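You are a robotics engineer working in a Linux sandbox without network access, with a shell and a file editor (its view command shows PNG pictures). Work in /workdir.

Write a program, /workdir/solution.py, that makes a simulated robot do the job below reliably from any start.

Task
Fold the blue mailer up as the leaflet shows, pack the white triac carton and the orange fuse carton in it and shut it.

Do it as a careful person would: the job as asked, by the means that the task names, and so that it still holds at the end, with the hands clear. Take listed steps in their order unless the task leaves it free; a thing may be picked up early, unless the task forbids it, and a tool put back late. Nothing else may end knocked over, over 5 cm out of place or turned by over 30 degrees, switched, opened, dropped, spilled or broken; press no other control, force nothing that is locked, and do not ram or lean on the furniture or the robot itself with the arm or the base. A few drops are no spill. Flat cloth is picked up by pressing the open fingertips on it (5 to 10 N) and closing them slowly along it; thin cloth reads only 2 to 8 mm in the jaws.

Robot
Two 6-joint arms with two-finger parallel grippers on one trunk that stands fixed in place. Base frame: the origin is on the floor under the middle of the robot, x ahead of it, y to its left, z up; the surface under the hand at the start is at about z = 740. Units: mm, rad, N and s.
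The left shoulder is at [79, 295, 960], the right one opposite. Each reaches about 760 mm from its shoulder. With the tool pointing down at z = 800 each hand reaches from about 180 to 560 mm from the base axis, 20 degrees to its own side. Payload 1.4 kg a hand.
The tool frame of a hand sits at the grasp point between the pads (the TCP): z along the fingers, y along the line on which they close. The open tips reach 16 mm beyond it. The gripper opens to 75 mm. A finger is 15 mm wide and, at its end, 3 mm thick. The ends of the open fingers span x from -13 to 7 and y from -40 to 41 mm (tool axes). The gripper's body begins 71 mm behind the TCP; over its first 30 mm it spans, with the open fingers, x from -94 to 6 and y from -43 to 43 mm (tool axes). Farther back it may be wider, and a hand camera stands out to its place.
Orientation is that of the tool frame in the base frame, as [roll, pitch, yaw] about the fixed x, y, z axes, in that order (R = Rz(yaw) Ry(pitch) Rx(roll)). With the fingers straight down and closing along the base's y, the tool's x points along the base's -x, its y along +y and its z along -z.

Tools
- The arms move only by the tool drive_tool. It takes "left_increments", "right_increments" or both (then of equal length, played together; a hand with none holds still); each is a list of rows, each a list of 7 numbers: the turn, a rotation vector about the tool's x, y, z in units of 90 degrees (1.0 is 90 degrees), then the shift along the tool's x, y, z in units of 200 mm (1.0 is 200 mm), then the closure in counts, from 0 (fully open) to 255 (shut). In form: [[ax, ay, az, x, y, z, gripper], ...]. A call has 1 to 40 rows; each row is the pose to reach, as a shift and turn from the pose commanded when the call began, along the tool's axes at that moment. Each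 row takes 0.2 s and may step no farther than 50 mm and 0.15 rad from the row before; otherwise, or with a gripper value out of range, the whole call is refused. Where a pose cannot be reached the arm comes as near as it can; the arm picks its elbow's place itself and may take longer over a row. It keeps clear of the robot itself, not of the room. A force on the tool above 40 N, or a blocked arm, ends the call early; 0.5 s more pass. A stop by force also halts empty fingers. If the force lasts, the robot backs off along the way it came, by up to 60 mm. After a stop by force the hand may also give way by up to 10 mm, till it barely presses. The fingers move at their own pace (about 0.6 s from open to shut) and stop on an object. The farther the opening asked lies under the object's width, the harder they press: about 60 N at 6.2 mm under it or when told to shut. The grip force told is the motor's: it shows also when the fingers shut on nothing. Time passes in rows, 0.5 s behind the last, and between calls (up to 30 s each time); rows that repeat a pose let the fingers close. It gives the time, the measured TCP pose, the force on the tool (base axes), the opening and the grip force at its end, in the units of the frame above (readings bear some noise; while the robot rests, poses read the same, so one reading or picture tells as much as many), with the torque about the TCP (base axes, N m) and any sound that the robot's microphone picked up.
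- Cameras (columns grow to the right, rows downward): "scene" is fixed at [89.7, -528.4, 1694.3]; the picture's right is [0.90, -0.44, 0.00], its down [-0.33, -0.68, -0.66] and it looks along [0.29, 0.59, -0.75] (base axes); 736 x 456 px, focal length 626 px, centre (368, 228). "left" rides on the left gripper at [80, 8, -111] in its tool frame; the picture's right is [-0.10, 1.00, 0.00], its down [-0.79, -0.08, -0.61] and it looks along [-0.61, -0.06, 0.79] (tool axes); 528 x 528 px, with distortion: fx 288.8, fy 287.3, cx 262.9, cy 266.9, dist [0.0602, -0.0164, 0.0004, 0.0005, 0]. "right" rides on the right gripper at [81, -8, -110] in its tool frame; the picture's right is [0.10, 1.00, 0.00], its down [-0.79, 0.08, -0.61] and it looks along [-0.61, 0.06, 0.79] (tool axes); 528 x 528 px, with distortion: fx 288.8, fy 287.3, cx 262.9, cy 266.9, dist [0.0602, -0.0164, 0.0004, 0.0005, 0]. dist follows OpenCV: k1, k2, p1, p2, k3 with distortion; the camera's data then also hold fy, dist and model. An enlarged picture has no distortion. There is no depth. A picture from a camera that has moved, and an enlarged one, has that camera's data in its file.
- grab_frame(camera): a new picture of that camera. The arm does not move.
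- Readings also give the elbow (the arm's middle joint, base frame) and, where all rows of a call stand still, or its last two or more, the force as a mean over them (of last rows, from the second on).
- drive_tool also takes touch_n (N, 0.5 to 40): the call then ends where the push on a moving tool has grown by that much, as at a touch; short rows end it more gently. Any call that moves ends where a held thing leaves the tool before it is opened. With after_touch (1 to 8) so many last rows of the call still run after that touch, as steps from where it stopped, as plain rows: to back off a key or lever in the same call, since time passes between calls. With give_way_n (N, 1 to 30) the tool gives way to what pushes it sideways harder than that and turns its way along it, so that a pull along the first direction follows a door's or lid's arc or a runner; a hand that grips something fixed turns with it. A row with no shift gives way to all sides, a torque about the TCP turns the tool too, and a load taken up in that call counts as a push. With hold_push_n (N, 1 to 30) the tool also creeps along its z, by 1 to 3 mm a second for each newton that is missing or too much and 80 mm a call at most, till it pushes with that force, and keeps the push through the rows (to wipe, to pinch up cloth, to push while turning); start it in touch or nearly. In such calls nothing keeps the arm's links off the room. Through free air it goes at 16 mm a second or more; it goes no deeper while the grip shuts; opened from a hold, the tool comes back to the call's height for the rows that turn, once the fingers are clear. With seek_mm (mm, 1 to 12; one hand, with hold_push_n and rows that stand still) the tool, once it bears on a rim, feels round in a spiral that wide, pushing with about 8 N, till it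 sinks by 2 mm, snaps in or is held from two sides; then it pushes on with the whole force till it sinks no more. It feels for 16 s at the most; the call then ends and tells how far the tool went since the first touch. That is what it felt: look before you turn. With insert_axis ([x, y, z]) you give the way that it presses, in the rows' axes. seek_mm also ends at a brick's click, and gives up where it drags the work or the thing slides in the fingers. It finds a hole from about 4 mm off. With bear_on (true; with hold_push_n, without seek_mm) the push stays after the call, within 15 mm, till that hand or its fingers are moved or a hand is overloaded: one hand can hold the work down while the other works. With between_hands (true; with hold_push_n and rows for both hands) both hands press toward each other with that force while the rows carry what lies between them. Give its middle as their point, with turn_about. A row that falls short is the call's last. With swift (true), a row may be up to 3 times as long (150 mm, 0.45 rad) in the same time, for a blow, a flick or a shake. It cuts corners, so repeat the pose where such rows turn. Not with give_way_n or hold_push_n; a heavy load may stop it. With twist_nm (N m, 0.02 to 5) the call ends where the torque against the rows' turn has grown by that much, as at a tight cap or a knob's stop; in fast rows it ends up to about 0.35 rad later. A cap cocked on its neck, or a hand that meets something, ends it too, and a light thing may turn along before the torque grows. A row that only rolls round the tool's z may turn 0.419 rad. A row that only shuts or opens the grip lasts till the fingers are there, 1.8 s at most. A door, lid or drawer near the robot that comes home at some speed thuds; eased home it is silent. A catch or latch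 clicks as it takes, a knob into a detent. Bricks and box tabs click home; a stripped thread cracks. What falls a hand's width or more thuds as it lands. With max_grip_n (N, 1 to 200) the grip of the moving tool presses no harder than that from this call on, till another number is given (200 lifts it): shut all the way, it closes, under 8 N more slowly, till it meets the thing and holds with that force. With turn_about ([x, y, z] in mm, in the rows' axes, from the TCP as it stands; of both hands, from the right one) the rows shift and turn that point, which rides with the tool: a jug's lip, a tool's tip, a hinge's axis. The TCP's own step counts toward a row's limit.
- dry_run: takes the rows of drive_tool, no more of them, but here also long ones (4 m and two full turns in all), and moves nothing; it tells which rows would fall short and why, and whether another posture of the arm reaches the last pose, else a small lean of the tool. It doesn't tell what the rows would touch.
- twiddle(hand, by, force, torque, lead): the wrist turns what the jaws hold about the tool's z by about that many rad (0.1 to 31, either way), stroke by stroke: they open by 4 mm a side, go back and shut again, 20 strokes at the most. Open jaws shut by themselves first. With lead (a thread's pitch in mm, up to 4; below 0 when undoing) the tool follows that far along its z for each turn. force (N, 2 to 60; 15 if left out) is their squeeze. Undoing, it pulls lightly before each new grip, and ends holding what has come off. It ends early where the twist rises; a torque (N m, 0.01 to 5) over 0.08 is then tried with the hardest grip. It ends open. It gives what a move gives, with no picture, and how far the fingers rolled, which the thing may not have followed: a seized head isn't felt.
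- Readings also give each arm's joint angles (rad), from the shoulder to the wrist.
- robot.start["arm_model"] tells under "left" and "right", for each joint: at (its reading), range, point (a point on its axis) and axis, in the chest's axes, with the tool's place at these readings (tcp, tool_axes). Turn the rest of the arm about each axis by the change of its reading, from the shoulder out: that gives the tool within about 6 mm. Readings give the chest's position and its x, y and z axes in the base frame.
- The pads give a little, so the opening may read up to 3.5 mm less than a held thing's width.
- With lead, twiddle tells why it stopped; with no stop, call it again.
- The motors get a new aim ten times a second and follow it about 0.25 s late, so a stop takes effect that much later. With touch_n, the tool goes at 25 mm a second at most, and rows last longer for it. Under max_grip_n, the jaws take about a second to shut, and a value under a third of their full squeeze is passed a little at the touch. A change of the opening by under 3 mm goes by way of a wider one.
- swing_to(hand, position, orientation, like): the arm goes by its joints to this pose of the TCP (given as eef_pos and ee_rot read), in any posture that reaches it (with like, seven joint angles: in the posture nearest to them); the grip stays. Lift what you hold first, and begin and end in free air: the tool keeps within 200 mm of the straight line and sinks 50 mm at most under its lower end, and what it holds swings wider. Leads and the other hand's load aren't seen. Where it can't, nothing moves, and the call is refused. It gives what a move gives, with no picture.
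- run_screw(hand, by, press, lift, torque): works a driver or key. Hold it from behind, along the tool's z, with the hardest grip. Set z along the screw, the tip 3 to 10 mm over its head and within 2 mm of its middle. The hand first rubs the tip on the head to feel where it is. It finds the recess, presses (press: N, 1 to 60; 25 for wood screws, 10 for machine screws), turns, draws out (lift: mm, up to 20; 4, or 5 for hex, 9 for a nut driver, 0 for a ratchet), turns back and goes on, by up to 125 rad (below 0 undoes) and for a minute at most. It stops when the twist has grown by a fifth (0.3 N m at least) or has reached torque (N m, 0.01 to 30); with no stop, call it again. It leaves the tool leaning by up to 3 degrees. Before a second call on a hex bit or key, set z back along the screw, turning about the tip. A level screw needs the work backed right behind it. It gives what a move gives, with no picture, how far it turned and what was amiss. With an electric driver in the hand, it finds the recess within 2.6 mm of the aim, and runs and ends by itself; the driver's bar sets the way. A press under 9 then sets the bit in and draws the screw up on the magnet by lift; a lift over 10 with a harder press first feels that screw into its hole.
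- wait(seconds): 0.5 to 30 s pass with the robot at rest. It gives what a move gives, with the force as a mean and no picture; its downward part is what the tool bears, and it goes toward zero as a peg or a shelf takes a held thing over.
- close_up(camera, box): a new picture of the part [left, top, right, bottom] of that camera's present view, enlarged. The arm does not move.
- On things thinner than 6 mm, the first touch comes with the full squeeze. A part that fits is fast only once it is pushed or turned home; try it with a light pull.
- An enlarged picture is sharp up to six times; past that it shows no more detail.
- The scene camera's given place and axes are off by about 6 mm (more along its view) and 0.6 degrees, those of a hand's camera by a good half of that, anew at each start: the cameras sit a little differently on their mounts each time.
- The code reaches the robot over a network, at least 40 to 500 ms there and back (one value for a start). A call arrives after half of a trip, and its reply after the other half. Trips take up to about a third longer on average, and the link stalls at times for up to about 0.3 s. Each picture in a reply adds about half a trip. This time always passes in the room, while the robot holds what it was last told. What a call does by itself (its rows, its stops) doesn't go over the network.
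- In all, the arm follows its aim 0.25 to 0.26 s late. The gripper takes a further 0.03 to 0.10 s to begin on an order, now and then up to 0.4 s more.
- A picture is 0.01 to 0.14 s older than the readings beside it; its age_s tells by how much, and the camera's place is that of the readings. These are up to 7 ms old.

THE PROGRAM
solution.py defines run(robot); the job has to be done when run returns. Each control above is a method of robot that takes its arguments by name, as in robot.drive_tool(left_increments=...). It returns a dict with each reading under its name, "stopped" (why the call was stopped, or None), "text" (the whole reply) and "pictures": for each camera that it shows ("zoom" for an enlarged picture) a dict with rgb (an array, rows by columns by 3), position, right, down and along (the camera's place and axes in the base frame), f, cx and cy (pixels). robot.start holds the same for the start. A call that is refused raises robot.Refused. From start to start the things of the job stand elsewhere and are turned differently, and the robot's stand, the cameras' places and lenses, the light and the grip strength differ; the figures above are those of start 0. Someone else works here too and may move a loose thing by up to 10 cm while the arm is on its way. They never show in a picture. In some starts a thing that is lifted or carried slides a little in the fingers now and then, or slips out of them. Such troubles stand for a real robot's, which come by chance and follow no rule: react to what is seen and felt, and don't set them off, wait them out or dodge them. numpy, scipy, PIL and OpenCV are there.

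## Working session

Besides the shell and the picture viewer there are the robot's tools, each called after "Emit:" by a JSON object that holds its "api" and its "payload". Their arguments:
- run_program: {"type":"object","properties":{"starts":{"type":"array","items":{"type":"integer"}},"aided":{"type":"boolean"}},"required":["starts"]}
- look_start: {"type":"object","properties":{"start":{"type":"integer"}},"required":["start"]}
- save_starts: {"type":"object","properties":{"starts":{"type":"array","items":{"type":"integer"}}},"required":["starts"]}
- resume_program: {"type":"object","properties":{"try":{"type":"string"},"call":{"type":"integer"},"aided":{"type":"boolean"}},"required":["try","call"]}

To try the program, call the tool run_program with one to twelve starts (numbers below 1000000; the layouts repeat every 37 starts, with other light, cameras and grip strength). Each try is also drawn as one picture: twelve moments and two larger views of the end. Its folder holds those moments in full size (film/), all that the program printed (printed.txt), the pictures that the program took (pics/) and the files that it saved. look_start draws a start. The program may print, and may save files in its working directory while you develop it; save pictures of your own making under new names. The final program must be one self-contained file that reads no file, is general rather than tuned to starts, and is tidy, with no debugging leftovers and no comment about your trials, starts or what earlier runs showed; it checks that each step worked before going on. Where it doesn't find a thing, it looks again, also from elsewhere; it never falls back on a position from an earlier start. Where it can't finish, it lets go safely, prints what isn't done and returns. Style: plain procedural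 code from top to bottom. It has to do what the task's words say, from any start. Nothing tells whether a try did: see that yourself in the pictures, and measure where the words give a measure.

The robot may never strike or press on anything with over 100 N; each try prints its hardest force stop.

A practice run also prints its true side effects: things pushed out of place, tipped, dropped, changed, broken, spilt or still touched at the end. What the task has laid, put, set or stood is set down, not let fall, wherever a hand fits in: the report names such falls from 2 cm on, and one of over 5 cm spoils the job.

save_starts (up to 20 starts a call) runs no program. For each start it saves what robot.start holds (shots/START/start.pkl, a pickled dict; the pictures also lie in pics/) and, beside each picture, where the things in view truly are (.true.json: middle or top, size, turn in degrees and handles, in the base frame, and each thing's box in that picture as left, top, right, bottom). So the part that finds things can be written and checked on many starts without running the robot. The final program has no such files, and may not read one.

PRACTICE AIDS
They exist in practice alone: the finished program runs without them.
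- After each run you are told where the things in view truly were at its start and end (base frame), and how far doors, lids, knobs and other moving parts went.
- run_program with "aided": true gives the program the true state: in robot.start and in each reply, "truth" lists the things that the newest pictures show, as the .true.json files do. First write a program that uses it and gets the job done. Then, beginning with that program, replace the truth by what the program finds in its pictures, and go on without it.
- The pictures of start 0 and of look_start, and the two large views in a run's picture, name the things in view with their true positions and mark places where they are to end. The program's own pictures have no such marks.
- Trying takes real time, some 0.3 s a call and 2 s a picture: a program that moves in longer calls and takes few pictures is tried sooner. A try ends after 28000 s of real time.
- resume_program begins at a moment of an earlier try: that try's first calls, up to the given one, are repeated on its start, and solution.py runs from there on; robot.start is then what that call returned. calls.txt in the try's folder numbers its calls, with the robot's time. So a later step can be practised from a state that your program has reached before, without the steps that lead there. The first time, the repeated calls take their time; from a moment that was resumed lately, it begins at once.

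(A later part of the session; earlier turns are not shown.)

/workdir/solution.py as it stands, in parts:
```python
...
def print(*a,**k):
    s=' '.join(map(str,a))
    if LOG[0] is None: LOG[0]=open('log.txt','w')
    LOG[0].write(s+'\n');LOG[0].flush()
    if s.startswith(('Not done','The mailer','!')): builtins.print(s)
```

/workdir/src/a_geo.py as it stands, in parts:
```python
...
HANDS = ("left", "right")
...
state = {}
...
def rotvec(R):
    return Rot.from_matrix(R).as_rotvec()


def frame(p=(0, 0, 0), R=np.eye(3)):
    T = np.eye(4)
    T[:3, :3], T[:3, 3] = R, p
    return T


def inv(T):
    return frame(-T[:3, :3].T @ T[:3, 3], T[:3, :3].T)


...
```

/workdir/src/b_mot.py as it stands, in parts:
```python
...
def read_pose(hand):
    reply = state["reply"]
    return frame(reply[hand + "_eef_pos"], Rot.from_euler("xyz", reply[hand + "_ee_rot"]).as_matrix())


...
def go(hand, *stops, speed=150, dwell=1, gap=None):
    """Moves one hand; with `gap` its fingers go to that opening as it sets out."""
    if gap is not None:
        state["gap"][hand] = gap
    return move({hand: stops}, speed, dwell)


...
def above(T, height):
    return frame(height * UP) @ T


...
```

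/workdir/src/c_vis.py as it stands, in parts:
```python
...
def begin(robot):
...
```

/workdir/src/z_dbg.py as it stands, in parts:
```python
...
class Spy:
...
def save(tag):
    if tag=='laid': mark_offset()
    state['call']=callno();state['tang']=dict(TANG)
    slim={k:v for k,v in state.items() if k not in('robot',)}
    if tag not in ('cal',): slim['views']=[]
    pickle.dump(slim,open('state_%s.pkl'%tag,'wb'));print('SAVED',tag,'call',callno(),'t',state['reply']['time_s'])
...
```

```bash
cd /workdir; cat src/h_shut.py src/i_run.py src/z_dbg.py src/z_exp.py; cat build.sh last.sh dev/sub.py; ls runs | tail -20
```

```text
# ------------------------------------------------------------------------------------------------ packing
PACKED_AT = {"white": (-32, 4, CARD), "orange": (32, 4, CARD)}


def carry_in(name):
    """Picks a carton up, lifts it over the side wall and sets it down in the box."""
    if pick_up(name, lambda carton: packing_grasp(carton, state["mailer"])) is None:
        return
    x, y, z = PACKED_AT[name]
    T = tool((x, y - GRIP_OFFSET, z + 7), (0, -30))
    travel("right", shifted(T, (190 - x, -12, 40)), speed=120, dwell=0)
    if holds(name):
        go("right", shifted(T, (150 - x, -12, 76)), shifted(T, (0, -12, 76)), shifted(T, (0, -3, 40)), speed=120)
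        set_down(name, T)
        go("right", shifted(T, (0, -15, 85)), shifted(T, (60, -30, 110)))
    grip("right", 75, max_grip_n=200)


def cartons_inside():
    """Looks into the box. Gives the cartons that lie flat on its floor."""
    M, inside, pic = state["mailer"], [], view_box("right", 150, -110, 260)
    for name in CARTONS:
        T = find_carton(pic, name, M[:2, 3], 70, CARD)
        if T is not None and np.all(np.abs(at(inv(M), T[:3, 3])[:2]) < (70, 40)):
            state["cartons"][name] = above(T, CARD)
            inside.append(name)
    return inside


def pack():
    rest("left")
    inside = []
    for _ in range(7):
        name = next((name for name in CARTONS if name not in inside), None)
        if name is None:
            return
        survey([name])
        carry_in(name)
        inside = cartons_inside()
        look("right")
    raise RuntimeError("the cartons could not be put in the box")


# ------------------------------------------------------------------------------------------------ wings, flap and lid
def hold_front(hand):
    s, F = OUT[hand], panel_frames({"front": 87})["front"]
    T = pose(at(F, (27 * s, -85, CARD / 2)), along_panel(F, (0, 1), (s, 0), 47))
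    travel(hand, shifted(T, (90 * s, 0, 70)), dwell=0, gap=26)
    go(hand, shifted(T, (20 * s, 0, 50)))
    go(hand, T, speed=90)
    grip(hand, 0, 3)
    go(hand, (T, (0, 0, -10)), speed=40)
    return pinching(hand)


def leave_front(hand):
    go(hand, state["aim"][hand], speed=60)
    grip(hand, 26, 3)
    draw_back(hand, (20 * OUT[hand], 0, 50), (130 * OUT[hand], 10, 80))


def hold_top(hand):
    s = OUT[hand]
    T = tool((89.5 * s, 0, 64), (36 * s, -10))
    travel(hand, shifted(T, (50 * s, -10, 50)), dwell=0, gap=0)
    press_down(hand, T, 16, above(T, 10))


def leave_top(hand):
    draw_back(hand, (80 * OUT[hand], -10, 60))


def pinch_and_turn(hand, name, spot, slant, peak, lid_give):
    """Pinches a panel that hangs on the upright lid and breaks its crease."""
    def stop(angle):
        F = panel_frames({"back": 88, "lid": np.interp(angle, [0, 27, 60], [0, lid_give, 0]), name: angle})[name]
        return pose(at(F, (*spot, CARD / 2)), along_panel(F, (0, -1), (OUT[hand], 0), slant))

    travel(hand, shifted(backed_off(stop(0), 70), (0, -15, 0)), dwell=0, gap=40)
    go(hand, backed_off(stop(0), 50))
    go(hand, stop(0), speed=90)
    grip(hand, 0, 3)
    if not pinching(hand):
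        return withdraw(hand)
    go(hand, *map(stop, (10, 20, 27)), speed=80)
    go(hand, *map(stop, np.linspace(38, peak, 5)), speed=80, dwell=3)
    go(hand, *map(stop, np.linspace(peak, 42, 4)[1:]), speed=120)
    grip(hand, 30, 3)
    go(hand, backed_off(state["aim"][hand], 45))
    return True


def sweeping(hand, name, spot, slant, tilt, angle, force=0, clear=0, behind=9, give=0):
    """One fingertip on the outside of a panel that hangs on the lid, and the other finger behind the lid."""
    angles = {"back": 87 + min(give, 4), "lid": max(give - 4, 0), name: angle}
    frames = panel_frames(angles)
    R = along_panel(panel_frames({**angles, name: tilt})[name], (0, -1), (OUT[hand], 0), slant)
    tip = at(frames[name], (*spot, -clear - 1.8 * (angle < 90)))
    gap = max(at(inv(frames["lid"]), tip)[2] + behind, 0)
    return pose(tip, R, fingertip(R, frames["lid"][:3, 2], gap)), force * frames[name][:3, 2], gap


def sweep(hand, stop, start, peak, give):
    """Pushes a panel of the lid on from where it rests; the lid gives way forward by up to `give` meanwhile."""
    def pushing(angle):
        return stop(angle, 2, give=give * np.interp(angle, [45, 70, 90, 115], [1, 0.8, 0.5, 0]))

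    T, _, gap = stop(start - 8, clear=10)
    go(hand, (backed_off(T, 45), NO_FORCE, gap), T)
    go(hand, stop(start, 1, give=give / 2), pushing(start + 5), pushing(start + 15), speed=70)
    go(hand, pushing(76), pushing(90), speed=70)
    go(hand, *map(pushing, np.linspace(90, peak, 4)[1:]), speed=70)


def fold_wing(hand):
    """Breaks a wing's crease, then squeezes the wing against the lid, so that it comes to rest square."""
    s, name = OUT[hand], hand + " wing"
    stop = partial(sweeping, hand, name, (121 * s, 176), 62, 10)
    if hold_front(other(hand)) and (state["angles"][name] > 20 or pinch_and_turn(hand, name, (106 * s, 176), 45, 75, 0)):
        sweep(hand, stop, 40, 135, 0)
        go(hand, stop(156, behind=0), speed=50, dwell=15)
        go(hand, *map(stop, (135, 115, 100, 85)), stop(80, clear=12), speed=90)
        go(hand, shifted(state["aim"][hand], (25 * s, 0, 0)), tool((170 * s, 0, 150), (45 * s, -15), 70 * s))
    leave_front(other(hand))
    stand_by(other(hand))
    return stands(hand, {name: 90}, 20)


def lid_in_fingers():
    """The lid angle that the left hand's fingertips allow, how far along the lid they are, the flap's angle, and how
    far down the flap the other fingertip is."""
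    T = in_mailer("left")
    on_flap, on_lid = sorted((at(T, (4, s * read_gap("left") / 2, TIP[2]))[1:] - (55.5, 63.3) for s in (-1, 1)),
                             key=lambda point: point[0])
    along = np.linalg.norm(on_lid)
    lid = np.degrees(np.arctan2(-on_lid[0], on_lid[1]) + np.arcsin(CARD / 2 / along))
    way = on_flap - 110 * np.array([-sin(lid), cos(lid)])
    down = np.linalg.norm(way)
    return lid, along, np.degrees(np.arctan2(-way[0], way[1]) + np.arcsin(min(CARD / 2 / down, 1))) % 360 - lid, down


def shut_lid():
    """The left hand folds the flap, and brings the lid down with the flap held under it, so that the flap goes in
    behind the front wall. Then it lets the flap go and presses the lid home."""
    tucked = 118

    def stop(lid, lean, flap, force, extra=0.0, along=None, gap=None):
        frames = panel_frames({"back": min(91, 87 + lid), "lid": max(lid - 4, 0), "flap": flap})
        inside = frames["lid"][:3, 2]
        R = along_panel(panel_frames({"back": 90, "lid": lean})["lid"], (0, -1), (-1, 0), 35)
        if along is None:
            across, on_flap = R[:, 1] * np.sign(R[:, 1] @ inside), at(frames["flap"], (-26, 265.4, 0))
            gap = at(inv(frames["lid"]), on_flap)[2] / (across @ inside)
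            tip, gap = on_flap - gap * across, gap + extra
        else:
            tip = at(frames["lid"], (-26, 118.4 + along, 0))
        return pose(tip, R, fingertip(R, -inside, gap, 4)), force * inside, gap

    hold_top("right")
    travel("left", tool((-130, 20, 250), (-35, -10), -70), dwell=0)
    pinch_and_turn("left", "flap", (-46, 250), 42, 80, 10)
    sweep("left", partial(sweeping, "left", "flap", (-26, 265), 35, 0), 42, 116, 19)
    extra = 0.0
    for aim, lean, force in ((4, -5, 0), (14, 3, 1.5), (24, 12, 2.5), (34, 21, 2.5), (44, 30, 1.5), (54, 38, 1.2),
                             (61, 43, 1.2), (66, 47, 1.2), (71, 50, 1.2)):
        for _ in range(3):
            go("left", stop(aim, lean, tucked, force, extra), speed=50)
            lid, along, flap, down = lid_in_fingers()
            extra += np.radians(flap - tucked) * down / 2
            if abs(flap - tucked) < 6:
                break
        if lid > 67:
            break
    last = partial(stop, along=along, gap=60)
    go("left", last(73, 25, 104, 1.5, gap=36), last(74, 10, 101, 1.5, gap=44), last(75, 8, 101, 1.5), speed=50)
    for aim, force in ((84, 3), (93, 4), (93, 10)):
        go("left", last(aim, 8, 90, force), speed=50)
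    pause(5)
    go("left", last(93, 8, 90, 0), last(88, 8, 90, 0), speed=40)
    go("left", above(state["aim"]["left"], 60), speed=60)
    leave_top("right")
    stand_by("right")
    state["angles"]["flap"] = 90
    return stands("left", {"lid": 90}, 8)


def close_box():
    for hand in ("right", "left"):
        persist("the %s wing of the lid does not stay folded" % hand, fold_wing, hand)
        save("wing" + hand)
    if not shut_lid():
        raise RuntimeError("the lid does not stay shut")


# ------------------------------------------------------------------------------------------------ the job
def let_go():
    """Sets down a carton that is still held, frees the fingers and takes both hands away."""
    for name in CARTONS:
        if state["gap"]["right"] == 0 and holds(name):
            T = state["aim"]["right"]
            set_down(name, above(T, TABLE + 8 - at(T, TIP)[2]))
    for hand in HANDS:
        go(hand, state["aim"][hand], speed=60)
        grip(hand, min(read_gap(hand) + 20, 75), max_grip_n=200)
        rise(hand, 130)
    for hand in HANDS:
        rest(hand)


def run(robot):
    begin(robot)
    to_do = [("fold the mailer", fold_box), ("pack the cartons", pack), ("shut the lid", close_box)]
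    try:
        while to_do:
            to_do[0][1]()
            to_do.pop(0)
        print("The mailer is folded, packed and shut.")
    except (RuntimeError, robot.Refused) as trouble:
        print("Not done: %s (%s)." % (", ".join(name for name, _ in to_do), trouble))
    let_go()
# ======== development hooks
import pickle, sys, os, time
from PIL import Image
np.set_printoptions(precision=1,suppress=True,linewidth=200)
OFF=[0];TRU={};SHOTS=[0];VERBOSE=[True];LASTTRUTH=[[]]
def callno(): return state['robot']._n-1+OFF[0]
def truth(n,r=None): return next((t for t in (r or {}).get('truth',LASTTRUTH[0]) if t['name']==n),None)
def tname(n): return n[12:].replace(' wall','').replace('wall ','').replace('lid wing','wing').replace('tuck ','')
def short(n): return n.replace('left ','L').replace('right ','R').replace(' ear','E')
TANG={}
def changes(r):
    out=[]
    for t in sorted(r.get('truth',[]),key=lambda t:t['name']):
        if 'now' in t and 'mailer' in t['name']:
            n=tname(t['name']);TANG[n]=t['now']
            if abs(t['now']-TRU.get(n,0))>1.5: out.append('%s=%.0f'%(short(n),t['now']));TRU[n]=t['now']
        elif t['name']=='blue mailer' or 'carton' in t['name']:
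            v=np.array([*t['centre'],t['yaw'],t['tilt']]);TANG[t['name']]=v
            if t['name'] not in TRU or np.abs(v-TRU[t['name']]).max()>1.5: out.append('%s%s'%(t['name'].split()[0],v.astype(int).tolist()));TRU[t['name']]=v
    return ' '.join(out)
def felt(hand):
    q = joints_for(hand, read_pose(hand))[0]
    lag = joints_for(hand, state["command"][hand])[0] - q - state["way"][hand] * STICTION
    give = levers(hand, q) / STIFFNESS[:, None]
    return state["mailer"][:3, :3].T @ np.linalg.lstsq(give / STICTION[:, None], lag / STICTION, rcond=None)[0]
def where():
    f=sys._getframe(2)
    while f.f_code.co_name in ('go','move','_move','grip','send','<lambda>','shoot','travel','rise'): f=f.f_back
    return '%s:%d'%(f.f_code.co_name,f.f_lineno)
class Spy:
    def __init__(s,robot): s.r=robot;s.start=robot.start;s.Refused=robot.Refused;s.tag=''
    @property
    def _n(s): return s.r._n
    def __getattr__(s,name):
        def call(**k):
            r=getattr(s.r,name)(**k)
            if 'truth' in r: LASTTRUTH[0]=r['truth']
            ex=[l for l in r['text'].split('\n') if l.startswith(('heard','stopped')) or 'short by' in l or 'leant' in l]
            if ex: print('   NOTE #%d'%callno(),[e[:150] for e in ex])
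            if name=='grab_frame':
                c=changes(r)
                if c: print('      ',c)
            return r
        return call
_move=move;_grip=grip;_shoot=shoot
def tell(hands):
    s='%s #%d'%(where(),callno())
    for h in hands:
        Mi=inv(state['mailer']);tip=at(Mi@true_pose(h),TIP);aim=at(Mi@state['aim'][h],TIP)
        s+=' %s %s off %s F %s g%.1f'%(h[0],np.round(tip).astype(int),np.round(tip-aim).astype(int),np.round(felt(h)).astype(int),read_gap(h))
    c=changes(state['reply'])
    if VERBOSE[0] is True or (VERBOSE[0] and s.split(':')[0] in VERBOSE[0]): print(s,c)
    elif c: print('      ',c)
def move(paths,*a,**k):
    ok=_move(paths,*a,**k);tell(paths);return ok
def grip(hand,*a,**k):
    ok=_grip(hand,*a,**k);tell([hand]);return ok
def shoot(hand):
    pic=_shoot(hand);SHOTS[0]+=1
    d={k:v for k,v in pic.items() if k!='image'};d['hidden']=np.packbits(np.isnan(pic['image'][...,0]))
    d.update(truth=LASTTRUTH[0],tang=dict(TANG),mailer=state['mailer'],angles=dict(state['angles']),where=where(),call=callno(),joints=bent_joints(hand),table=state.get('table'),offset=state.get('offset'))
    pickle.dump(d,open('shot%03d.pkl'%callno(),'wb'));return pic
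def save(tag):
    if tag=='laid': mark_offset()
    state['call']=callno();state['tang']=dict(TANG)
    slim={k:v for k,v in state.items() if k not in('robot',)}
    if tag not in ('cal',): slim['views']=[]
    pickle.dump(slim,open('state_%s.pkl'%tag,'wb'));print('SAVED',tag,'call',callno(),'t',state['reply']['time_s'])
def load(robot,path):
    state.update(pickle.load(open('/workdir/runs/'+path,'rb')));state.setdefault('clicks',0);state['robot']=Spy(robot);OFF[0]=state.get('call',0);TANG.update(state.get('tang',{}))
def peek():
    return state['robot'].grab_frame(camera='scene')
NS=[0]
def snap(tag,P=(0,0,30),half=170):
    p=peek()['pictures']['scene'];c=at(inv(camera_pose(p))@state['mailer'],P);uv=c[:2]/c[2]*p['f']+(p['cx'],p['cy']);w=half*p['f']/c[2]
    r=state['robot'].close_up(camera='scene',box=[int(uv[0]-w*1.6),int(uv[1]-w),int(uv[0]+w*1.6),int(uv[1]+w)]);NS[0]+=1
    im=r['pictures']['zoom']['rgb'];Image.fromarray(np.clip(im*min(2,200/np.percentile(im,90)),0,255).astype(np.uint8)).save('s%02d_%s.png'%(NS[0],tag))
_measure=measure
def measure(pic,folded):
    before=planar_values(state['mailer']);ok=_measure(pic,folded)
    s='  MEASURE #%d %s %s moved %s %s'%(callno(),pic['hand'][0],ok,planar_values(state['mailer'])-before,{short(n):round(state['angles'].get(n,0)) for n in folded})
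    if state.get('offset') is not None and 'blue mailer' in TANG:
        s+=' err %s'%planar_values(inv(state['offset']@planar(TANG['blue mailer'][[0,1,3]]))@state['mailer'])
    print(s);return ok
_ear_angle=ear_angle
def ear_angle(pic,hand,wall):
    a=_ear_angle(pic,hand,wall);print('  EAR',hand,wall,a,TANG.get(hand+' '+wall+' ear'));return a
def mark_offset():
    if 'truth' not in peek(): return
    state['offset']=state['mailer']@inv(planar(TANG['blue mailer'][[0,1,3]]))
_run=run;_pack=pack;_close=close_box
def pack(): save('box');_pack();save('packed')
def run(robot): _run(Spy(robot))
import builtins
LOG=[None]
def print(*a,**k):
    s=' '.join(map(str,a))
    if LOG[0] is None: LOG[0]=open('log.txt','w')
    LOG[0].write(s+'\n');LOG[0].flush()
    if s.startswith(('Not done','The mailer','!')): builtins.print(s)
#!/bin/bash
cd /workdir; if [ "$1" = final ]; then cat src/[a-y]_*.py > solution.py; else cat src/[a-y]_*.py src/z_dbg.py src/z_exp.py > solution.py; fi; python3 -c "import solution"
#!/bin/bash
# montage of the newest run's snaps
cd /workdir; d=${3:-$(ls -dt runs/*/ | head -1)}; date +%H:%M; echo $d; python3 mont.py /tmp/m1.png ${1:-4} ${2:-0.6} $d/s[0-9]*.png
def sub(p,*pairs):
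    p='/workdir/src/'+p;s=open(p).read()
    for a,b in pairs:
        if isinstance(a,tuple): a=s[s.index(a[0]):s.index(a[1],s.index(a[0])) if a[1] else None]
        assert s.count(a)==1,(s.count(a),a)
        s=s.replace(a,b)
    open(p,'w').write(s)
044_start0
044_start1
044_start2
044_start3
045_start17
045_start5
046_start0
046_start11
046_start17
046_start8
047_start0
048_start0
049_start17
050_start0
051_start0
052_start0
053_start0
053_start11
053_start3
053_start8
```

View /workdir/start0/pics/000_scene.png

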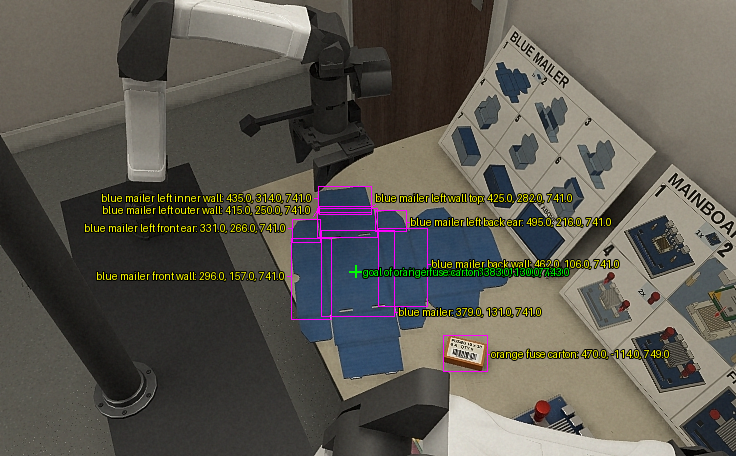

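```bash
cd /workdir; sed -n '/SAVED earsright/,/SAVED earsleft/p' runs/053_start0/log.txt | cut -c1-200
```

```text
SAVED earsright call 253 t 537.7
scoop:1305 #254 r [212 -12  65] off [ 1 -3  0] F [0 0 0] g59.9 
scoop:1308 #255 r [206 -11  12] off [ 0 -1  2] F [0 0 0] g59.9 
scoop:1309 #256 r [191  -9   3] off [0 1 0] F [-3  0 -2] g60.3 
scoop:1310 #257 r [191  -9  11] off [-1  1  0] F [-4  0  0] g60.3 Router=3
scoop:1311 #258 r [190  -8  12] off [-1  1  1] F [-3  0  0] g60.3 Rtop=2
scoop:1314 #259 r [187  -4  34] off [ 1  1 -1] F [-1 -1  2] g60.1 Rinner=4 Router=7 Rtop=5
fold_side:1519 #260 r [ 75   0 114] off [-3  0  0] F [-1 -1  1] g30.4 RbackE=89 RfrontE=89 Router=88
fold_side:1521 #261 r [161   0  64] off [ 1  0 -1] F [-1  1 -1] g23.6 RbackE=87 RfrontE=84 Rinner=1 Router=41 Rtop=1
fold_side:1523 #262 r [216   0  62] off [ 3  0 -2] F [-2  1 -3] g29.5 
fold_side:1524 #263 r [121  -2 102] off [-3 -2  2] F [-1  0 -1] g66.2 front=86 RbackE=90 RfrontE=90 Rinner=4 Router=90 Rtop=5
fold_side:1526 #264 r [89 -5 93] off [-5 -5 -3] F [-2 -1 -1] g66.2 Rinner=14 Rtop=35
fold_side:1527 #265 r [76 -4 65] off [ 2 -4 -5] F [ 0  0 -1] g66.2 Rinner=12 Rtop=84
fold_side:1531 #266 r [80 -4 47] off [ 6 -4 -7] F [ 1  0 -2] g62.5 Rinner=18 Rtop=98
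fold_side:1531 #267 r [72 -4 33] off [-1 -4 -7] F [1 0 0] g54.5 Rinner=27
fold_side:1531 #268 r [78 -3 28] off [ 0 -3 -2] F [0 0 0] g42.3 Rinner=41
fold_side:1531 #269 r [83 -2 26] off [-1 -2  0] F [ 0  0 -1] g27.7 Rinner=56
fold_side:1531 #270 r [88 -2 27] off [ 0 -2  1] F [0 0 0] g17.6 Rinner=87 Rtop=80
   NOTE #271 ['stopped in row 2 (right hand): the held thing left the tool; the commanded pose is now the measured one']
lock_side:1539 #272 r [90 -1 28] off [ 0 -4  0] F [0 1 1] g14.0 Rinner=100 Rtop=73
lock_side:1540 #273 r [93 -1 28] off [ 3 -4  0] F [0 1 0] g8.6 back=86 Rinner=111 Rtop=69
lock_side:1541 #274 r [93 -1 28] off [ 3 -4  0] F [0 1 0] g9.0 
lock_side:1543 #275 r [93 -2 26] off [ 3 -5 -2] F [ 0  1 -9] g9.0 
   NOTE #276 ['heard: click, click']
lock_side:1543 #276 r [94 -5 23] off [ 4 -8 -5] F [  0   0 -17] g9.2 Rinner=100 Rtop=80
lock_side:1543 #277 r [96 -8 10] off [  6 -11 -18] F [  2  -1 -20] g9.5 Rinner=98 Rtop=82
lock_side:1544 #278 r [93 -3 12] off [ 3 -6 -4] F [0 1 2] g9.2 
lock_side:1547 #279 r [93 -3 12] off [ 3 -6 -4] F [0 1 2] g8.5 
draw_back:1285 #280 l [-163  -18   85] off [  0 -11  -9] F [-1 -1  9] g0.0 
view_box:1210 #281 l [-165  -16  103] off [-2 -8 -7] F [0 0 6] g0.0 
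view_box:1211 #282 l [-101  -74  179] off [ 1 -4 -4] F [ 1  2 -1] g74.9 blue[398, 124, 742, -89, 0]
  MEASURE #283 l True moved [ 0.6 -4.5  0.7] {} err [ 1.7  1.7 -0.5]
stand_by:1204 #284 l [-222  -28  125] off [-2 -8 -5] F [1 1 4] g74.9 
SAVED side call 284 t 592.3
fold_ear:1450 #285 l [-171   97   37] off [ -4  -7 -10] F [1 1 3] g0.0 
fold_ear:1451 #286 l [-122   93    8] off [ -5 -11 -14] F [1 1 2] g0.0 
fold_ear:1452 #287 l [-62  26  15] off [-4 -7 -9] F [1 2 3] g0.0 blue[401, 123, 742, -89, 1] LbackE=135
fold_ear:1454 #288 l [-120   12   16] off [-5 -9 -8] F [1 2 2] g0.0 LbackE=76
fold_ear:1455 #289 l [-155   14   61] off [-5 -7 -9] F [1 1 2] g0.0 
fold_ear:1450 #290 l [-173 -101   45] off [ -1 -11  -2] F [2 3 0] g0.0 
fold_ear:1451 #291 l [-122 -104   17] off [  0 -14  -5] F [0 1 3] g0.0 
fold_ear:1452 #292 l [-62 -53  13] off [ -2 -23 -11] F [1 2 3] g0.0 blue[417, 112, 744, -91, 2] LfrontE=36
fold_ear:1454 #293 l [-117  -32   18] off [ -3 -11  -7] F [1 2 2] g0.0 blue[416, 122, 745, -91, 3] LfrontE=22
fold_ear:1455 #294 l [-151  -30   65] off [-1 -9 -5] F [0 1 3] g0.0 
view_box:1210 #295 l [-152  -27  105] off [-3 -6 -5] F [0 1 2] g0.0 
view_box:1211 #296 l [-101  -74  178] off [ 1 -5 -5] F [1 1 0] g74.5 blue[414, 122, 744, -91, 2]
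  MEASURE #297 l True moved [16.6 -4.8 -1.9] {} err [ 4.6  2.4 -0.4]
stand_by:1204 #298 l [-220  -26  125] off [ 0 -6 -5] F [0 1 5] g74.5 
  EAR left back 80 75.4
  EAR left front 15 21.8
fold_ear:1450 #299 l [-173 -102   43] off [ -2 -12  -5] F [2 3 0] g0.0 
fold_ear:1451 #300 l [-121 -106   14] off [  0 -15  -8] F [-1  0  4] g0.0 
fold_ear:1452 #301 l [-60 -44  15] off [  0 -14  -9] F [-1  0  4] g0.0 blue[412, 122, 744, -90, 2] LfrontE=160
fold_ear:1454 #302 l [-117  -30   16] off [-2 -9 -9] F [0 1 3] g0.0 LfrontE=90
fold_ear:1455 #303 l [-152  -30   61] off [ -3 -10  -9] F [1 1 2] g0.0 
view_box:1210 #304 l [-152  -29  101] off [-3 -8 -9] F [0 1 3] g0.0 
view_box:1211 #305 l [-101  -73  177] off [ 1 -3 -6] F [1 1 1] g74.7 lid=1
  MEASURE #306 l True moved [-2.9  0.6  1. ] {} err [ 4.   2.4 -0.3]
stand_by:1204 #307 l [-219  -27  124] off [ 1 -7 -6] F [0 1 6] g74.7 
  EAR left back 75 75.4
  EAR left front 90 90.3
SAVED earsleft call 307 t 648.1
```

```bash
cd /workdir; sed -n '/SAVED earsleft/,$p' runs/053_start0/log.txt | cut -c1-200; grep -n "^ *27[0-3]" runs/053_start0/calls.txt | cut -c1-600
```

```text
SAVED earsleft call 307 t 648.1
scoop:1305 #308 l [-212  -17   59] off [-1 -8 -6] F [1 1 4] g59.8 
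scoop:1308 #309 l [-209  -21    5] off [ -3 -11  -5] F [1 1 3] g59.8 
scoop:1309 #310 l [-199  -21    2] off [ -7 -11   0] F [ 5  1 -3] g59.4 
scoop:1310 #311 l [-194  -22    5] off [ -3 -13  -6] F [5 2 2] g59.9 
scoop:1311 #312 l [-194  -21    9] off [ -3 -12  -2] F [ 5  3 -1] g59.9 
scoop:1314 #313 l [-193  -13   27] off [-7 -8 -8] F [4 1 4] g59.9 blue[411, 120, 743, -91, 2] Linner=2 Louter=5 Ltop=3
fold_side:1519 #314 l [-76  -7 103] off [  1  -7 -10] F [ 1 -1  4] g29.5 LbackE=89 Linner=5 Louter=89 Ltop=6
fold_side:1521 #315 l [-162  -12   57] off [ -3 -12  -8] F [0 1 4] g23.6 LbackE=81 Linner=1 Louter=41 Ltop=1
fold_side:1523 #316 l [-213  -14   55] off [ -1 -14  -8] F [1 2 3] g29.5 
fold_side:1524 #317 l [-123   -9   91] off [  1  -9 -10] F [ 0 -1  6] g66.4 LbackE=90 Linner=5 Louter=90 Ltop=6
fold_side:1526 #318 l [-94 -13  81] off [  1 -13 -15] F [ 3 -1  3] g66.4 Linner=12 Ltop=48
fold_side:1527 #319 l [-81 -12  57] off [ -6 -12 -13] F [1 1 0] g66.4 Ltop=97
fold_side:1531 #320 l [-82 -14  39] off [ -8 -14 -15] F [ 0  1 -1] g62.5 Linner=31
fold_side:1531 #321 l [-75 -18  25] off [ -2 -18 -15] F [0 1 0] g54.5 Linner=37
fold_side:1531 #322 l [-80 -16  18] off [ -2 -16 -12] F [0 1 1] g39.6 Linner=52
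fold_side:1531 #323 l [-84 -15  16] off [  0 -15 -10] F [0 2 0] g28.1 Linner=62
   NOTE #324 ['stopped in row 2 (left hand): the held thing left the tool; the commanded pose is now the measured one']
fold_side:1531 #325 l [-89 -13  18] off [ -1 -13  -8] F [0 1 0] g16.6 Linner=98 Ltop=74
   NOTE #326 ['stopped in row 2 (left hand): the held thing left the tool; the commanded pose is now the measured one']
lock_side:1539 #327 l [-92   0  28] off [-2 -3  0] F [ 0  1 -1] g14.2 blue[411, 122, 743, -91, 2] Linner=104 Ltop=71
lock_side:1540 #328 l [-93   0  28] off [-3 -3  0] F [ 0  1 -1] g8.5 Linner=113 Ltop=67
lock_side:1541 #329 l [-93   0  28] off [-3 -3  0] F [ 0  1 -1] g8.5 
lock_side:1543 #330 l [-93  -2  26] off [-3 -5 -2] F [  0   1 -10] g8.5 
lock_side:1543 #331 l [-94  -5  24] off [-4 -8 -4] F [  0   1 -17] g8.5 
lock_side:1543 #332 l [-94  -9  21] off [ -4 -12  -7] F [  0  -1 -24] g8.5 
lock_side:1544 #333 l [-92   0  24] off [-2 -3  8] F [  1   7 -11] g8.5 blue[409, 121, 742, -91, 0]
lock_side:1539 #334 l [-92   3  29] off [-2  0  1] F [ 0  1 -1] g13.5 Linner=107 Ltop=70
lock_side:1540 #335 l [-92   3  29] off [-2  0  1] F [ 0  1 -1] g8.5 Linner=112
lock_side:1541 #336 l [-92   3  29] off [-2  0  1] F [ 0  1 -1] g8.5 
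lock_side:1543 #337 l [-93   1  27] off [-3 -2 -1] F [  0   0 -10] g8.5 
lock_side:1543 #338 l [-92  -2  25] off [-2 -5 -3] F [  0   0 -17] g8.5 
lock_side:1543 #339 l [-93  -6  22] off [-3 -9 -6] F [  0  -1 -23] g8.5 
lock_side:1544 #340 l [-93   3  27] off [-3  0 11] F [  1   7 -12] g8.5 
lock_side:1539 #341 l [-93   1  26] off [-3 -2 -2] F [ 0 -1  3] g13.5 Linner=107
lock_side:1540 #342 l [-93   1  26] off [-3 -2 -2] F [ 0 -1  3] g8.5 Linner=110
lock_side:1541 #343 l [-93   1  26] off [-3 -2 -2] F [ 0 -1  3] g8.5 
lock_side:1543 #344 l [-92  -1  24] off [-2 -4 -4] F [ 0 -2 -6] g8.5 
lock_side:1543 #345 l [-93  -3  22] off [-3 -6 -6] F [  0  -2 -14] g8.5 
lock_side:1543 #346 l [-94  -7  19] off [ -4 -10  -9] F [ -1  -3 -20] g8.5 
lock_side:1544 #347 l [-92   1  24] off [-2 -2  8] F [  1   6 -11] g8.5 
lock_side:1539 #348 l [-92   2  26] off [-2 -1 -2] F [ 0 -2  3] g13.5 
lock_side:1540 #349 l [-92   2  26] off [-2 -1 -2] F [ 0 -1  2] g8.6 
lock_side:1541 #350 l [-92   2  26] off [-2 -1 -2] F [ 0 -1  2] g8.6 
lock_side:1543 #351 l [-91   0  24] off [-1 -3 -4] F [ 0 -2 -7] g8.6 
lock_side:1543 #352 l [-92  -3  22] off [-2 -6 -6] F [  0  -1 -15] g8.6 blue[407, 121, 741, -91, 0]
lock_side:1543 #353 l [-92  -7  19] off [ -2 -10  -9] F [ -1  -2 -21] g8.6 
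lock_side:1544 #354 l [-92   2  24] off [-2 -1  8] F [  1   6 -10] g8.6 
lock_side:1547 #355 l [-92   2  24] off [-2 -1  8] F [  1   6 -10] g8.6 
Not done: fold the mailer, pack the cartons, shut the lid (the left side wall is not locked).
let_go:1790 #356 l [-92   2  24] off [-2 -1  8] F [  1   6 -10] g8.6 
let_go:1791 #357 l [-92   2  25] off [-2 -1  9] F [  1   6 -11] g28.6 
let_go:1792 #358 l [-92   1 127] off [-2 -2 -3] F [ 0 -1  2] g28.6 
let_go:1790 #359 r [ 85 -10  12] off [ 4  1 -4] F [ 0 -1  3] g8.5 
let_go:1791 #360 r [ 85 -10  12] off [ 4  1 -4] F [ 0 -1  3] g28.4 
let_go:1792 #361 r [ 83  -7 127] off [ 2  4 -3] F [ 0 -1  2] g28.4 
rest:663 #362 l [-301 -154  164] off [ 0 -4  0] F [0 0 1] g74.7 
rest:663 #363 r [ 538 -153  164] off [-1  0  0] F [ 0  0 -1] g74.5 
270:270 570.3 s drive_tool
271:271 571.9 s drive_tool
272:272 573.3 s drive_tool
273:273 575.3 s drive_tool
```

```bash
cd /workdir; cp src/z_exp.py dev/z_full.py; cat > src/z_exp.py <<'EOF'
def run(robot):
    begin(Spy(robot))
    r=state['robot'].dry_run(left_increments=[[0,0,0,0.1,0,0,0]])
    builtins.print(r['text'])
    def show(tag):
        for h in HANDS:
            D=inv(state['command'][h])@read_pose(h)
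            builtins.print(tag,h,D[:3,3],np.degrees(rotvec(D[:3,:3])),state['reply']['time_s'])
    go('left',above(state['aim']['left'],-40));show('go')
    for d in (0,3,12):
        T=state['command']['left']=frame((d,0,0))@state['command']['left']
        r=state['reply']=state['robot'].swing_to(hand='left',position=T[:3,3].tolist(),orientation=Rot.from_matrix(T[:3,:3]).as_euler('xyz').tolist(),like=state['reply']['left_joint angles'])
        builtins.print(r['text'][:300]);show('swing')
        go('left',above(state['aim']['left'],40));show('go')
        go('left',above(state['aim']['left'],-40));show('go')
    builtins.print(list(r))
EOF
./build.sh
```

```text
(no output)
```

Emit:
{"api": "run_program", "payload": {"starts": [0], "aided": true}}

```text
start 0: the program crashed; ended at 0 s after 1 calls; force stops 0; side effects: none; picture: runs/054_start0/film.png
truly, at the start (base frame, mm): blue mailer middle [379.0, 131.0, 741.0], turned -107.0 degrees; blue mailer inside top [383.0, 130.0, 743.0], turned -107.0 degrees; orange fuse carton middle [470.0, -114.0, 749.0], turned -42.0 degrees; blue mailer left front ear middle [331.0, 266.0, 741.0], turned to -0.0 degrees (shut 90.0, open 0.0); cartridge fuse middle [369.0, -580.0, 751.0], turned -90.0 degrees; blue mailer front wall middle [296.0, 157.0, 741.0], turned to 0.0 degrees (shut 90.0, open 0.0); cartridge fuse middle [413.0, -580.0, 751.0], turned -90.0 degrees; fuse rest middle [390.0, -580.0, 745.0], turned -90.0 degrees; scrap tray middle [335.0, -405.0, 751.0], turned -90.0 degrees; blue mailer left outer wall middle [415.0, 250.0, 741.0], turned to -0.0 degrees (shut 90.0, open 0.0); blue mailer left wall top middle [425.0, 282.0, 741.0], turned to 0.0 degrees (shut 90.0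, open 0.0); ring choke middle [365.0, -650.0, 746.0], turned -90.0 degrees; blue mailer left inner wall middle [435.0, 314.0, 741.0], turned to 0.0 degrees (shut 90.0, open 0.0); blue mailer left back ear middle [495.0, 216.0, 741.0], turned to 0.0 degrees (shut 90.0, open 0.0); ring choke middle [425.0, -650.0, 746.0], turned -90.0 degrees; blue mailer back wall middle [462.0, 106.0, 741.0], turned to -0.0 degrees (shut 90.0, open 0.0)
truly, at the end (base frame, mm): blue mailer middle [379.0, 131.0, 741.0], turned -107.0 degrees; blue mailer inside top [383.0, 130.0, 743.0], turned -107.0 degrees; orange fuse carton middle [470.0, -114.0, 749.0], turned -42.0 degrees; blue mailer left front ear middle [331.0, 266.0, 741.0], turned to -0.0 degrees (shut 90.0, open 0.0); cartridge fuse middle [369.0, -580.0, 751.0], turned -90.0 degrees; blue mailer front wall middle [296.0, 157.0, 741.0], turned to 0.0 degrees (shut 90.0, open 0.0); cartridge fuse middle [413.0, -580.0, 751.0], turned -90.0 degrees; fuse rest middle [390.0, -580.0, 745.0], turned -90.0 degrees; scrap tray middle [335.0, -405.0, 751.0], turned -90.0 degrees; blue mailer left outer wall middle [415.0, 250.0, 741.0], turned to -0.0 degrees (shut 90.0, open 0.0); blue mailer left wall top middle [425.0, 282.0, 741.0], turned to 0.0 degrees (shut 90.0, open 0.0); ring choke middle [365.0, -650.0, 746.0], turned -90.0 degrees; blue mailer left inner wall middle [435.0, 314.0, 741.0], turned to 0.0 degrees (shut 90.0, open 0.0); blue mailer left back ear middle [495.0, 216.0, 741.0], turned to 0.0 degrees (shut 90.0, open 0.0); ring choke middle [425.0, -650.0, 746.0], turned -90.0 degrees; blue mailer back wall middle [462.0, 106.0, 741.0], turned to -0.0 degrees (shut 90.0, open 0.0)
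truly, parts that move: blue mailer left front ear turns from 90 (shut) to 0 (open) degrees: -0 at the start, -0 to -0 on the way, -0 at the end; blue mailer front wall turns from 90 (shut) to 0 (open) degrees: 0 at the start, 0 to 0 on the way, 0 at the end; blue mailer left outer wall turns from 90 (shut) to 0 (open) degrees: -0 at the start, -0 to -0 on the way, -0 at the end; blue mailer left wall top turns from 90 (shut) to 0 (open) degrees: 0 at the start, 0 to 0 on the way, 0 at the end; blue mailer left inner wall turns from 90 (shut) to 0 (open) degrees: 0 at the start, 0 to 0 on the way, 0 at the end; blue mailer left back ear turns from 90 (shut) to 0 (open) degrees: 0 at the start, 0 to 0 on the way, 0 at the end; blue mailer back wall turns from 90 (shut) to 0 (open) degrees: -0 at the start, -0 to -0 on the way, -0 at the end
Traceback (most recent call last):
  File "solution.py", line 1901, in run
    builtins.print(r['text'])
    ^^^^^^^^
NameError: name 'builtins' is not defined. Did you forget to import 'builtins'?
```

```bash
cd /workdir; cat dev/z_full.py; cat >> src/z_dbg.py <<'EOF'
import builtins
LOG=[None]
def print(*a,**k):
    s=' '.join(map(str,a))
    if LOG[0] is None: LOG[0]=open('log.txt','w')
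    LOG[0].write(s+'\n');LOG[0].flush()
    if s.startswith(('Not done','The mailer','!')): builtins.print(s)
_run=run;_pack=pack;_close=close_box
def pack(): save('box');_pack();save('packed')
EOF
echo 'def run(robot): _run(Spy(robot))' > dev/z_full.py; grep -c "_run=run" src/z_dbg.py; ./build.sh
```

```text
_run=run;_pack=pack;_close=close_box
def pack(): save('box');_pack();save('packed')
def run(robot): _run(Spy(robot))
import builtins
LOG=[None]
def print(*a,**k):
    s=' '.join(map(str,a))
    if LOG[0] is None: LOG[0]=open('log.txt','w')
    LOG[0].write(s+'\n');LOG[0].flush()
    if s.startswith(('Not done','The mailer','!')): builtins.print(s)
1
```

Emit:
{"api": "run_program", "payload": {"starts": [0], "aided": true}}

```text
start 0: the program ran to its end; ended at 11 s after 11 calls; force stops 0; side effects: none; picture: runs/055_start0/film.png
truly, at the start (base frame, mm): blue mailer middle [379.0, 131.0, 741.0], turned -107.0 degrees; blue mailer inside top [383.0, 130.0, 743.0], turned -107.0 degrees; orange fuse carton middle [470.0, -114.0, 749.0], turned -42.0 degrees; blue mailer left front ear middle [331.0, 266.0, 741.0], turned to -0.0 degrees (shut 90.0, open 0.0); cartridge fuse middle [369.0, -580.0, 751.0], turned -90.0 degrees; blue mailer front wall middle [296.0, 157.0, 741.0], turned to 0.0 degrees (shut 90.0, open 0.0); cartridge fuse middle [413.0, -580.0, 751.0], turned -90.0 degrees; fuse rest middle [390.0, -580.0, 745.0], turned -90.0 degrees; scrap tray middle [335.0, -405.0, 751.0], turned -90.0 degrees; blue mailer left outer wall middle [415.0, 250.0, 741.0], turned to -0.0 degrees (shut 90.0, open 0.0); blue mailer left wall top middle [425.0, 282.0, 741.0], turned to 0.0 degrees (shut 90.0, open 0.0); ring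 choke middle [365.0, -650.0, 746.0], turned -90.0 degrees; blue mailer left inner wall middle [435.0, 314.0, 741.0], turned to 0.0 degrees (shut 90.0, open 0.0); blue mailer left back ear middle [495.0, 216.0, 741.0], turned to 0.0 degrees (shut 90.0, open 0.0); ring choke middle [425.0, -650.0, 746.0], turned -90.0 degrees; blue mailer back wall middle [462.0, 106.0, 741.0], turned to -0.0 degrees (shut 90.0, open 0.0)
truly, at the end (base frame, mm): blue mailer middle [379.0, 131.0, 741.0], turned -107.0 degrees; blue mailer inside top [383.0, 130.0, 743.0], turned -107.0 degrees; orange fuse carton middle [470.0, -114.0, 749.0], turned -42.0 degrees; blue mailer left front ear middle [331.0, 266.0, 741.0], turned to -0.0 degrees (shut 90.0, open 0.0); blue mailer front wall middle [296.0, 157.0, 741.0], turned to 0.0 degrees (shut 90.0, open 0.0); blue mailer left outer wall middle [415.0, 250.0, 741.0], turned to -0.0 degrees (shut 90.0, open 0.0); blue mailer left wall top middle [425.0, 282.0, 741.0], turned to 0.0 degrees (shut 90.0, open 0.0); cartridge fuse middle [369.0, -580.0, 751.0], turned -90.0 degrees; blue mailer left inner wall middle [435.0, 314.0, 741.0], turned to 0.0 degrees (shut 90.0, open 0.0); cartridge fuse middle [413.0, -580.0, 751.0], turned -90.0 degrees; fuse rest middle [390.0, -580.0, 745.0], turned -90.0 degrees; scrap tray middle [335.0, -405.0, 751.0], turned -90.0 degrees; blue mailer left back ear middle [495.0, 216.0, 741.0], turned to 0.0 degrees (shut 90.0, open 0.0); blue mailer back wall middle [462.0, 106.0, 741.0], turned to -0.0 degrees (shut 90.0, open 0.0); blue mailer right front ear middle [263.0, 47.0, 741.0], turned to -0.0 degrees (shut 90.0, open 0.0); ring choke middle [365.0, -650.0, 746.0], turned -90.0 degrees
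truly, parts that move: blue mailer left front ear turns from 90 (shut) to 0 (open) degrees: -0 at the start, -0 to -0 on the way, -0 at the end; blue mailer front wall turns from 90 (shut) to 0 (open) degrees: 0 at the start, 0 to 0 on the way, 0 at the end; blue mailer left outer wall turns from 90 (shut) to 0 (open) degrees: -0 at the start, -0 to -0 on the way, -0 at the end; blue mailer left wall top turns from 90 (shut) to 0 (open) degrees: 0 at the start, 0 to 0 on the way, 0 at the end; blue mailer left inner wall turns from 90 (shut) to 0 (open) degrees: 0 at the start, 0 to 0 on the way, 0 at the end; blue mailer left back ear turns from 90 (shut) to 0 (open) degrees: 0 at the start, 0 to 0 on the way, 0 at the end; blue mailer back wall turns from 90 (shut) to 0 (open) degrees: -0 at the start, -0 to -0 on the way, -0 at the end; blue mailer right front ear turns from 90 (shut) to 0 (open) degrees: -0 at the start, -0 to -0 on the way, -0 at the end
every row is in reach
go left [-0.7 -0.1 -4.1] [ 0.1 -0.6  0. ] 1.3
go right [-0.1  0.1 -0. ] [0. 0. 0.] 1.3
time_s: 2.1
left_eef_pos: [331.6, 212.2, 911.0]
left_ee_rot: [-3.14, 0.002, 3.14]
left_ft_force: [-0.6, 1.9, 1.8]
left_moment: [0.01, 0.02, -0.03]
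left_finger_gap: 75.1
left_finger_force: 0.1
left_joint angles: [0.271, 0.241, 0.0, 1.829, 1.068, 1.569, 0.269]
left_elbow: [139.9, 278.0, 1216.1]
right_
swing left [-0.5 -0.1 -4. ] [ 0.1 -0.5  0. ] 2.1
swing right [-0.1  0.1 -0. ] [0. 0. 0.] 2.1
go left [1.8 0.9 5.6] [-0.2  1.  -0.1] 3.3
go right [-0.1  0.1 -0. ] [0. 0. 0.] 3.3
go left [-1.3  0.  -4.6] [ 0.2 -0.7  0. ] 4.5
go right [-0.1  0.   0. ] [0. 0. 0.] 4.5
time_s: 5.3
left_eef_pos: [332.0, 212.7, 908.9]
left_ee_rot: [3.141, -0.004, 3.14]
left_ft_force: [-2.0, 2.0, -0.4]
left_moment: [0.03, 0.04, 0.02]
left_finger_gap: 75.1
left_finger_force: 0.0
left_joint angles: [0.269, 0.25, 0.0, 1.827, 1.066, 1.569, 0.267]
left_elbow: [142.0, 277.0, 1216.0]
right_
swing left [ 2.1  0.4 -1.8] [-0.  -0.2  0. ] 5.3
swing right [-0.1  0.1 -0. ] [0. 0. 0.] 5.3
go left [-0.2 -0.4  6.9] [-0.2  0.7  0.1] 6.5
go right [-0.1  0.1 -0. ] [0. 0. 0.] 6.5
go left [-2.7 -1.  -4.5] [ 0.2 -0.8  0.1] 7.7
go right [-0.1  0.   0. ] [0. 0. 0.] 7.7
time_s: 8.6
left_eef_pos: [340.6, 211.3, 907.5]
left_ee_rot: [-3.142, -0.003, 3.14]
left_ft_force: [-6.8, 1.8, -0.7]
left_moment: [-0.07, -0.05, -0.01]
left_finger_gap: 75.1
left_finger_force: 0.1
left_joint angles: [0.267, 0.283, 0.0, 1.791, 1.07, 1.569, 0.265]
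left_elbow: [150.9, 275.0, 1213.0]
ri
swing left [ 2.5 -1.  -0.4] [-0.  -0.2  0. ] 8.6
swing right [-0.2  0.1 -0. ] [0. 0. 0.] 8.6
go left [-0.6  0.9  6.6] [-0.2  0.9 -0.1] 9.8
go right [-0.1  0.   0. ] [0. 0. 0.] 9.8
go left [ 0.2 -0.2 -5. ] [ 0.1 -0.6  0.1] 10.9
go right [-0.1  0.   0. ] [0. 0. 0.] 10.9
['stopped', 'text', 'time_s', 'left_eef_pos', 'left_ee_rot', 'left_ft_force', 'left_moment', 'left_finger_gap', 'left_finger_force', 'left_joint angles', 'left_elbow', 'right_eef_pos', 'right_ee_rot', 'right_ft_force', 'right_moment', 'right_finger_gap', 'right_finger_force', 'right_joint angles', 'right_elbow', 'chest position', 'chest axes', 'truth', 'pictures']
```

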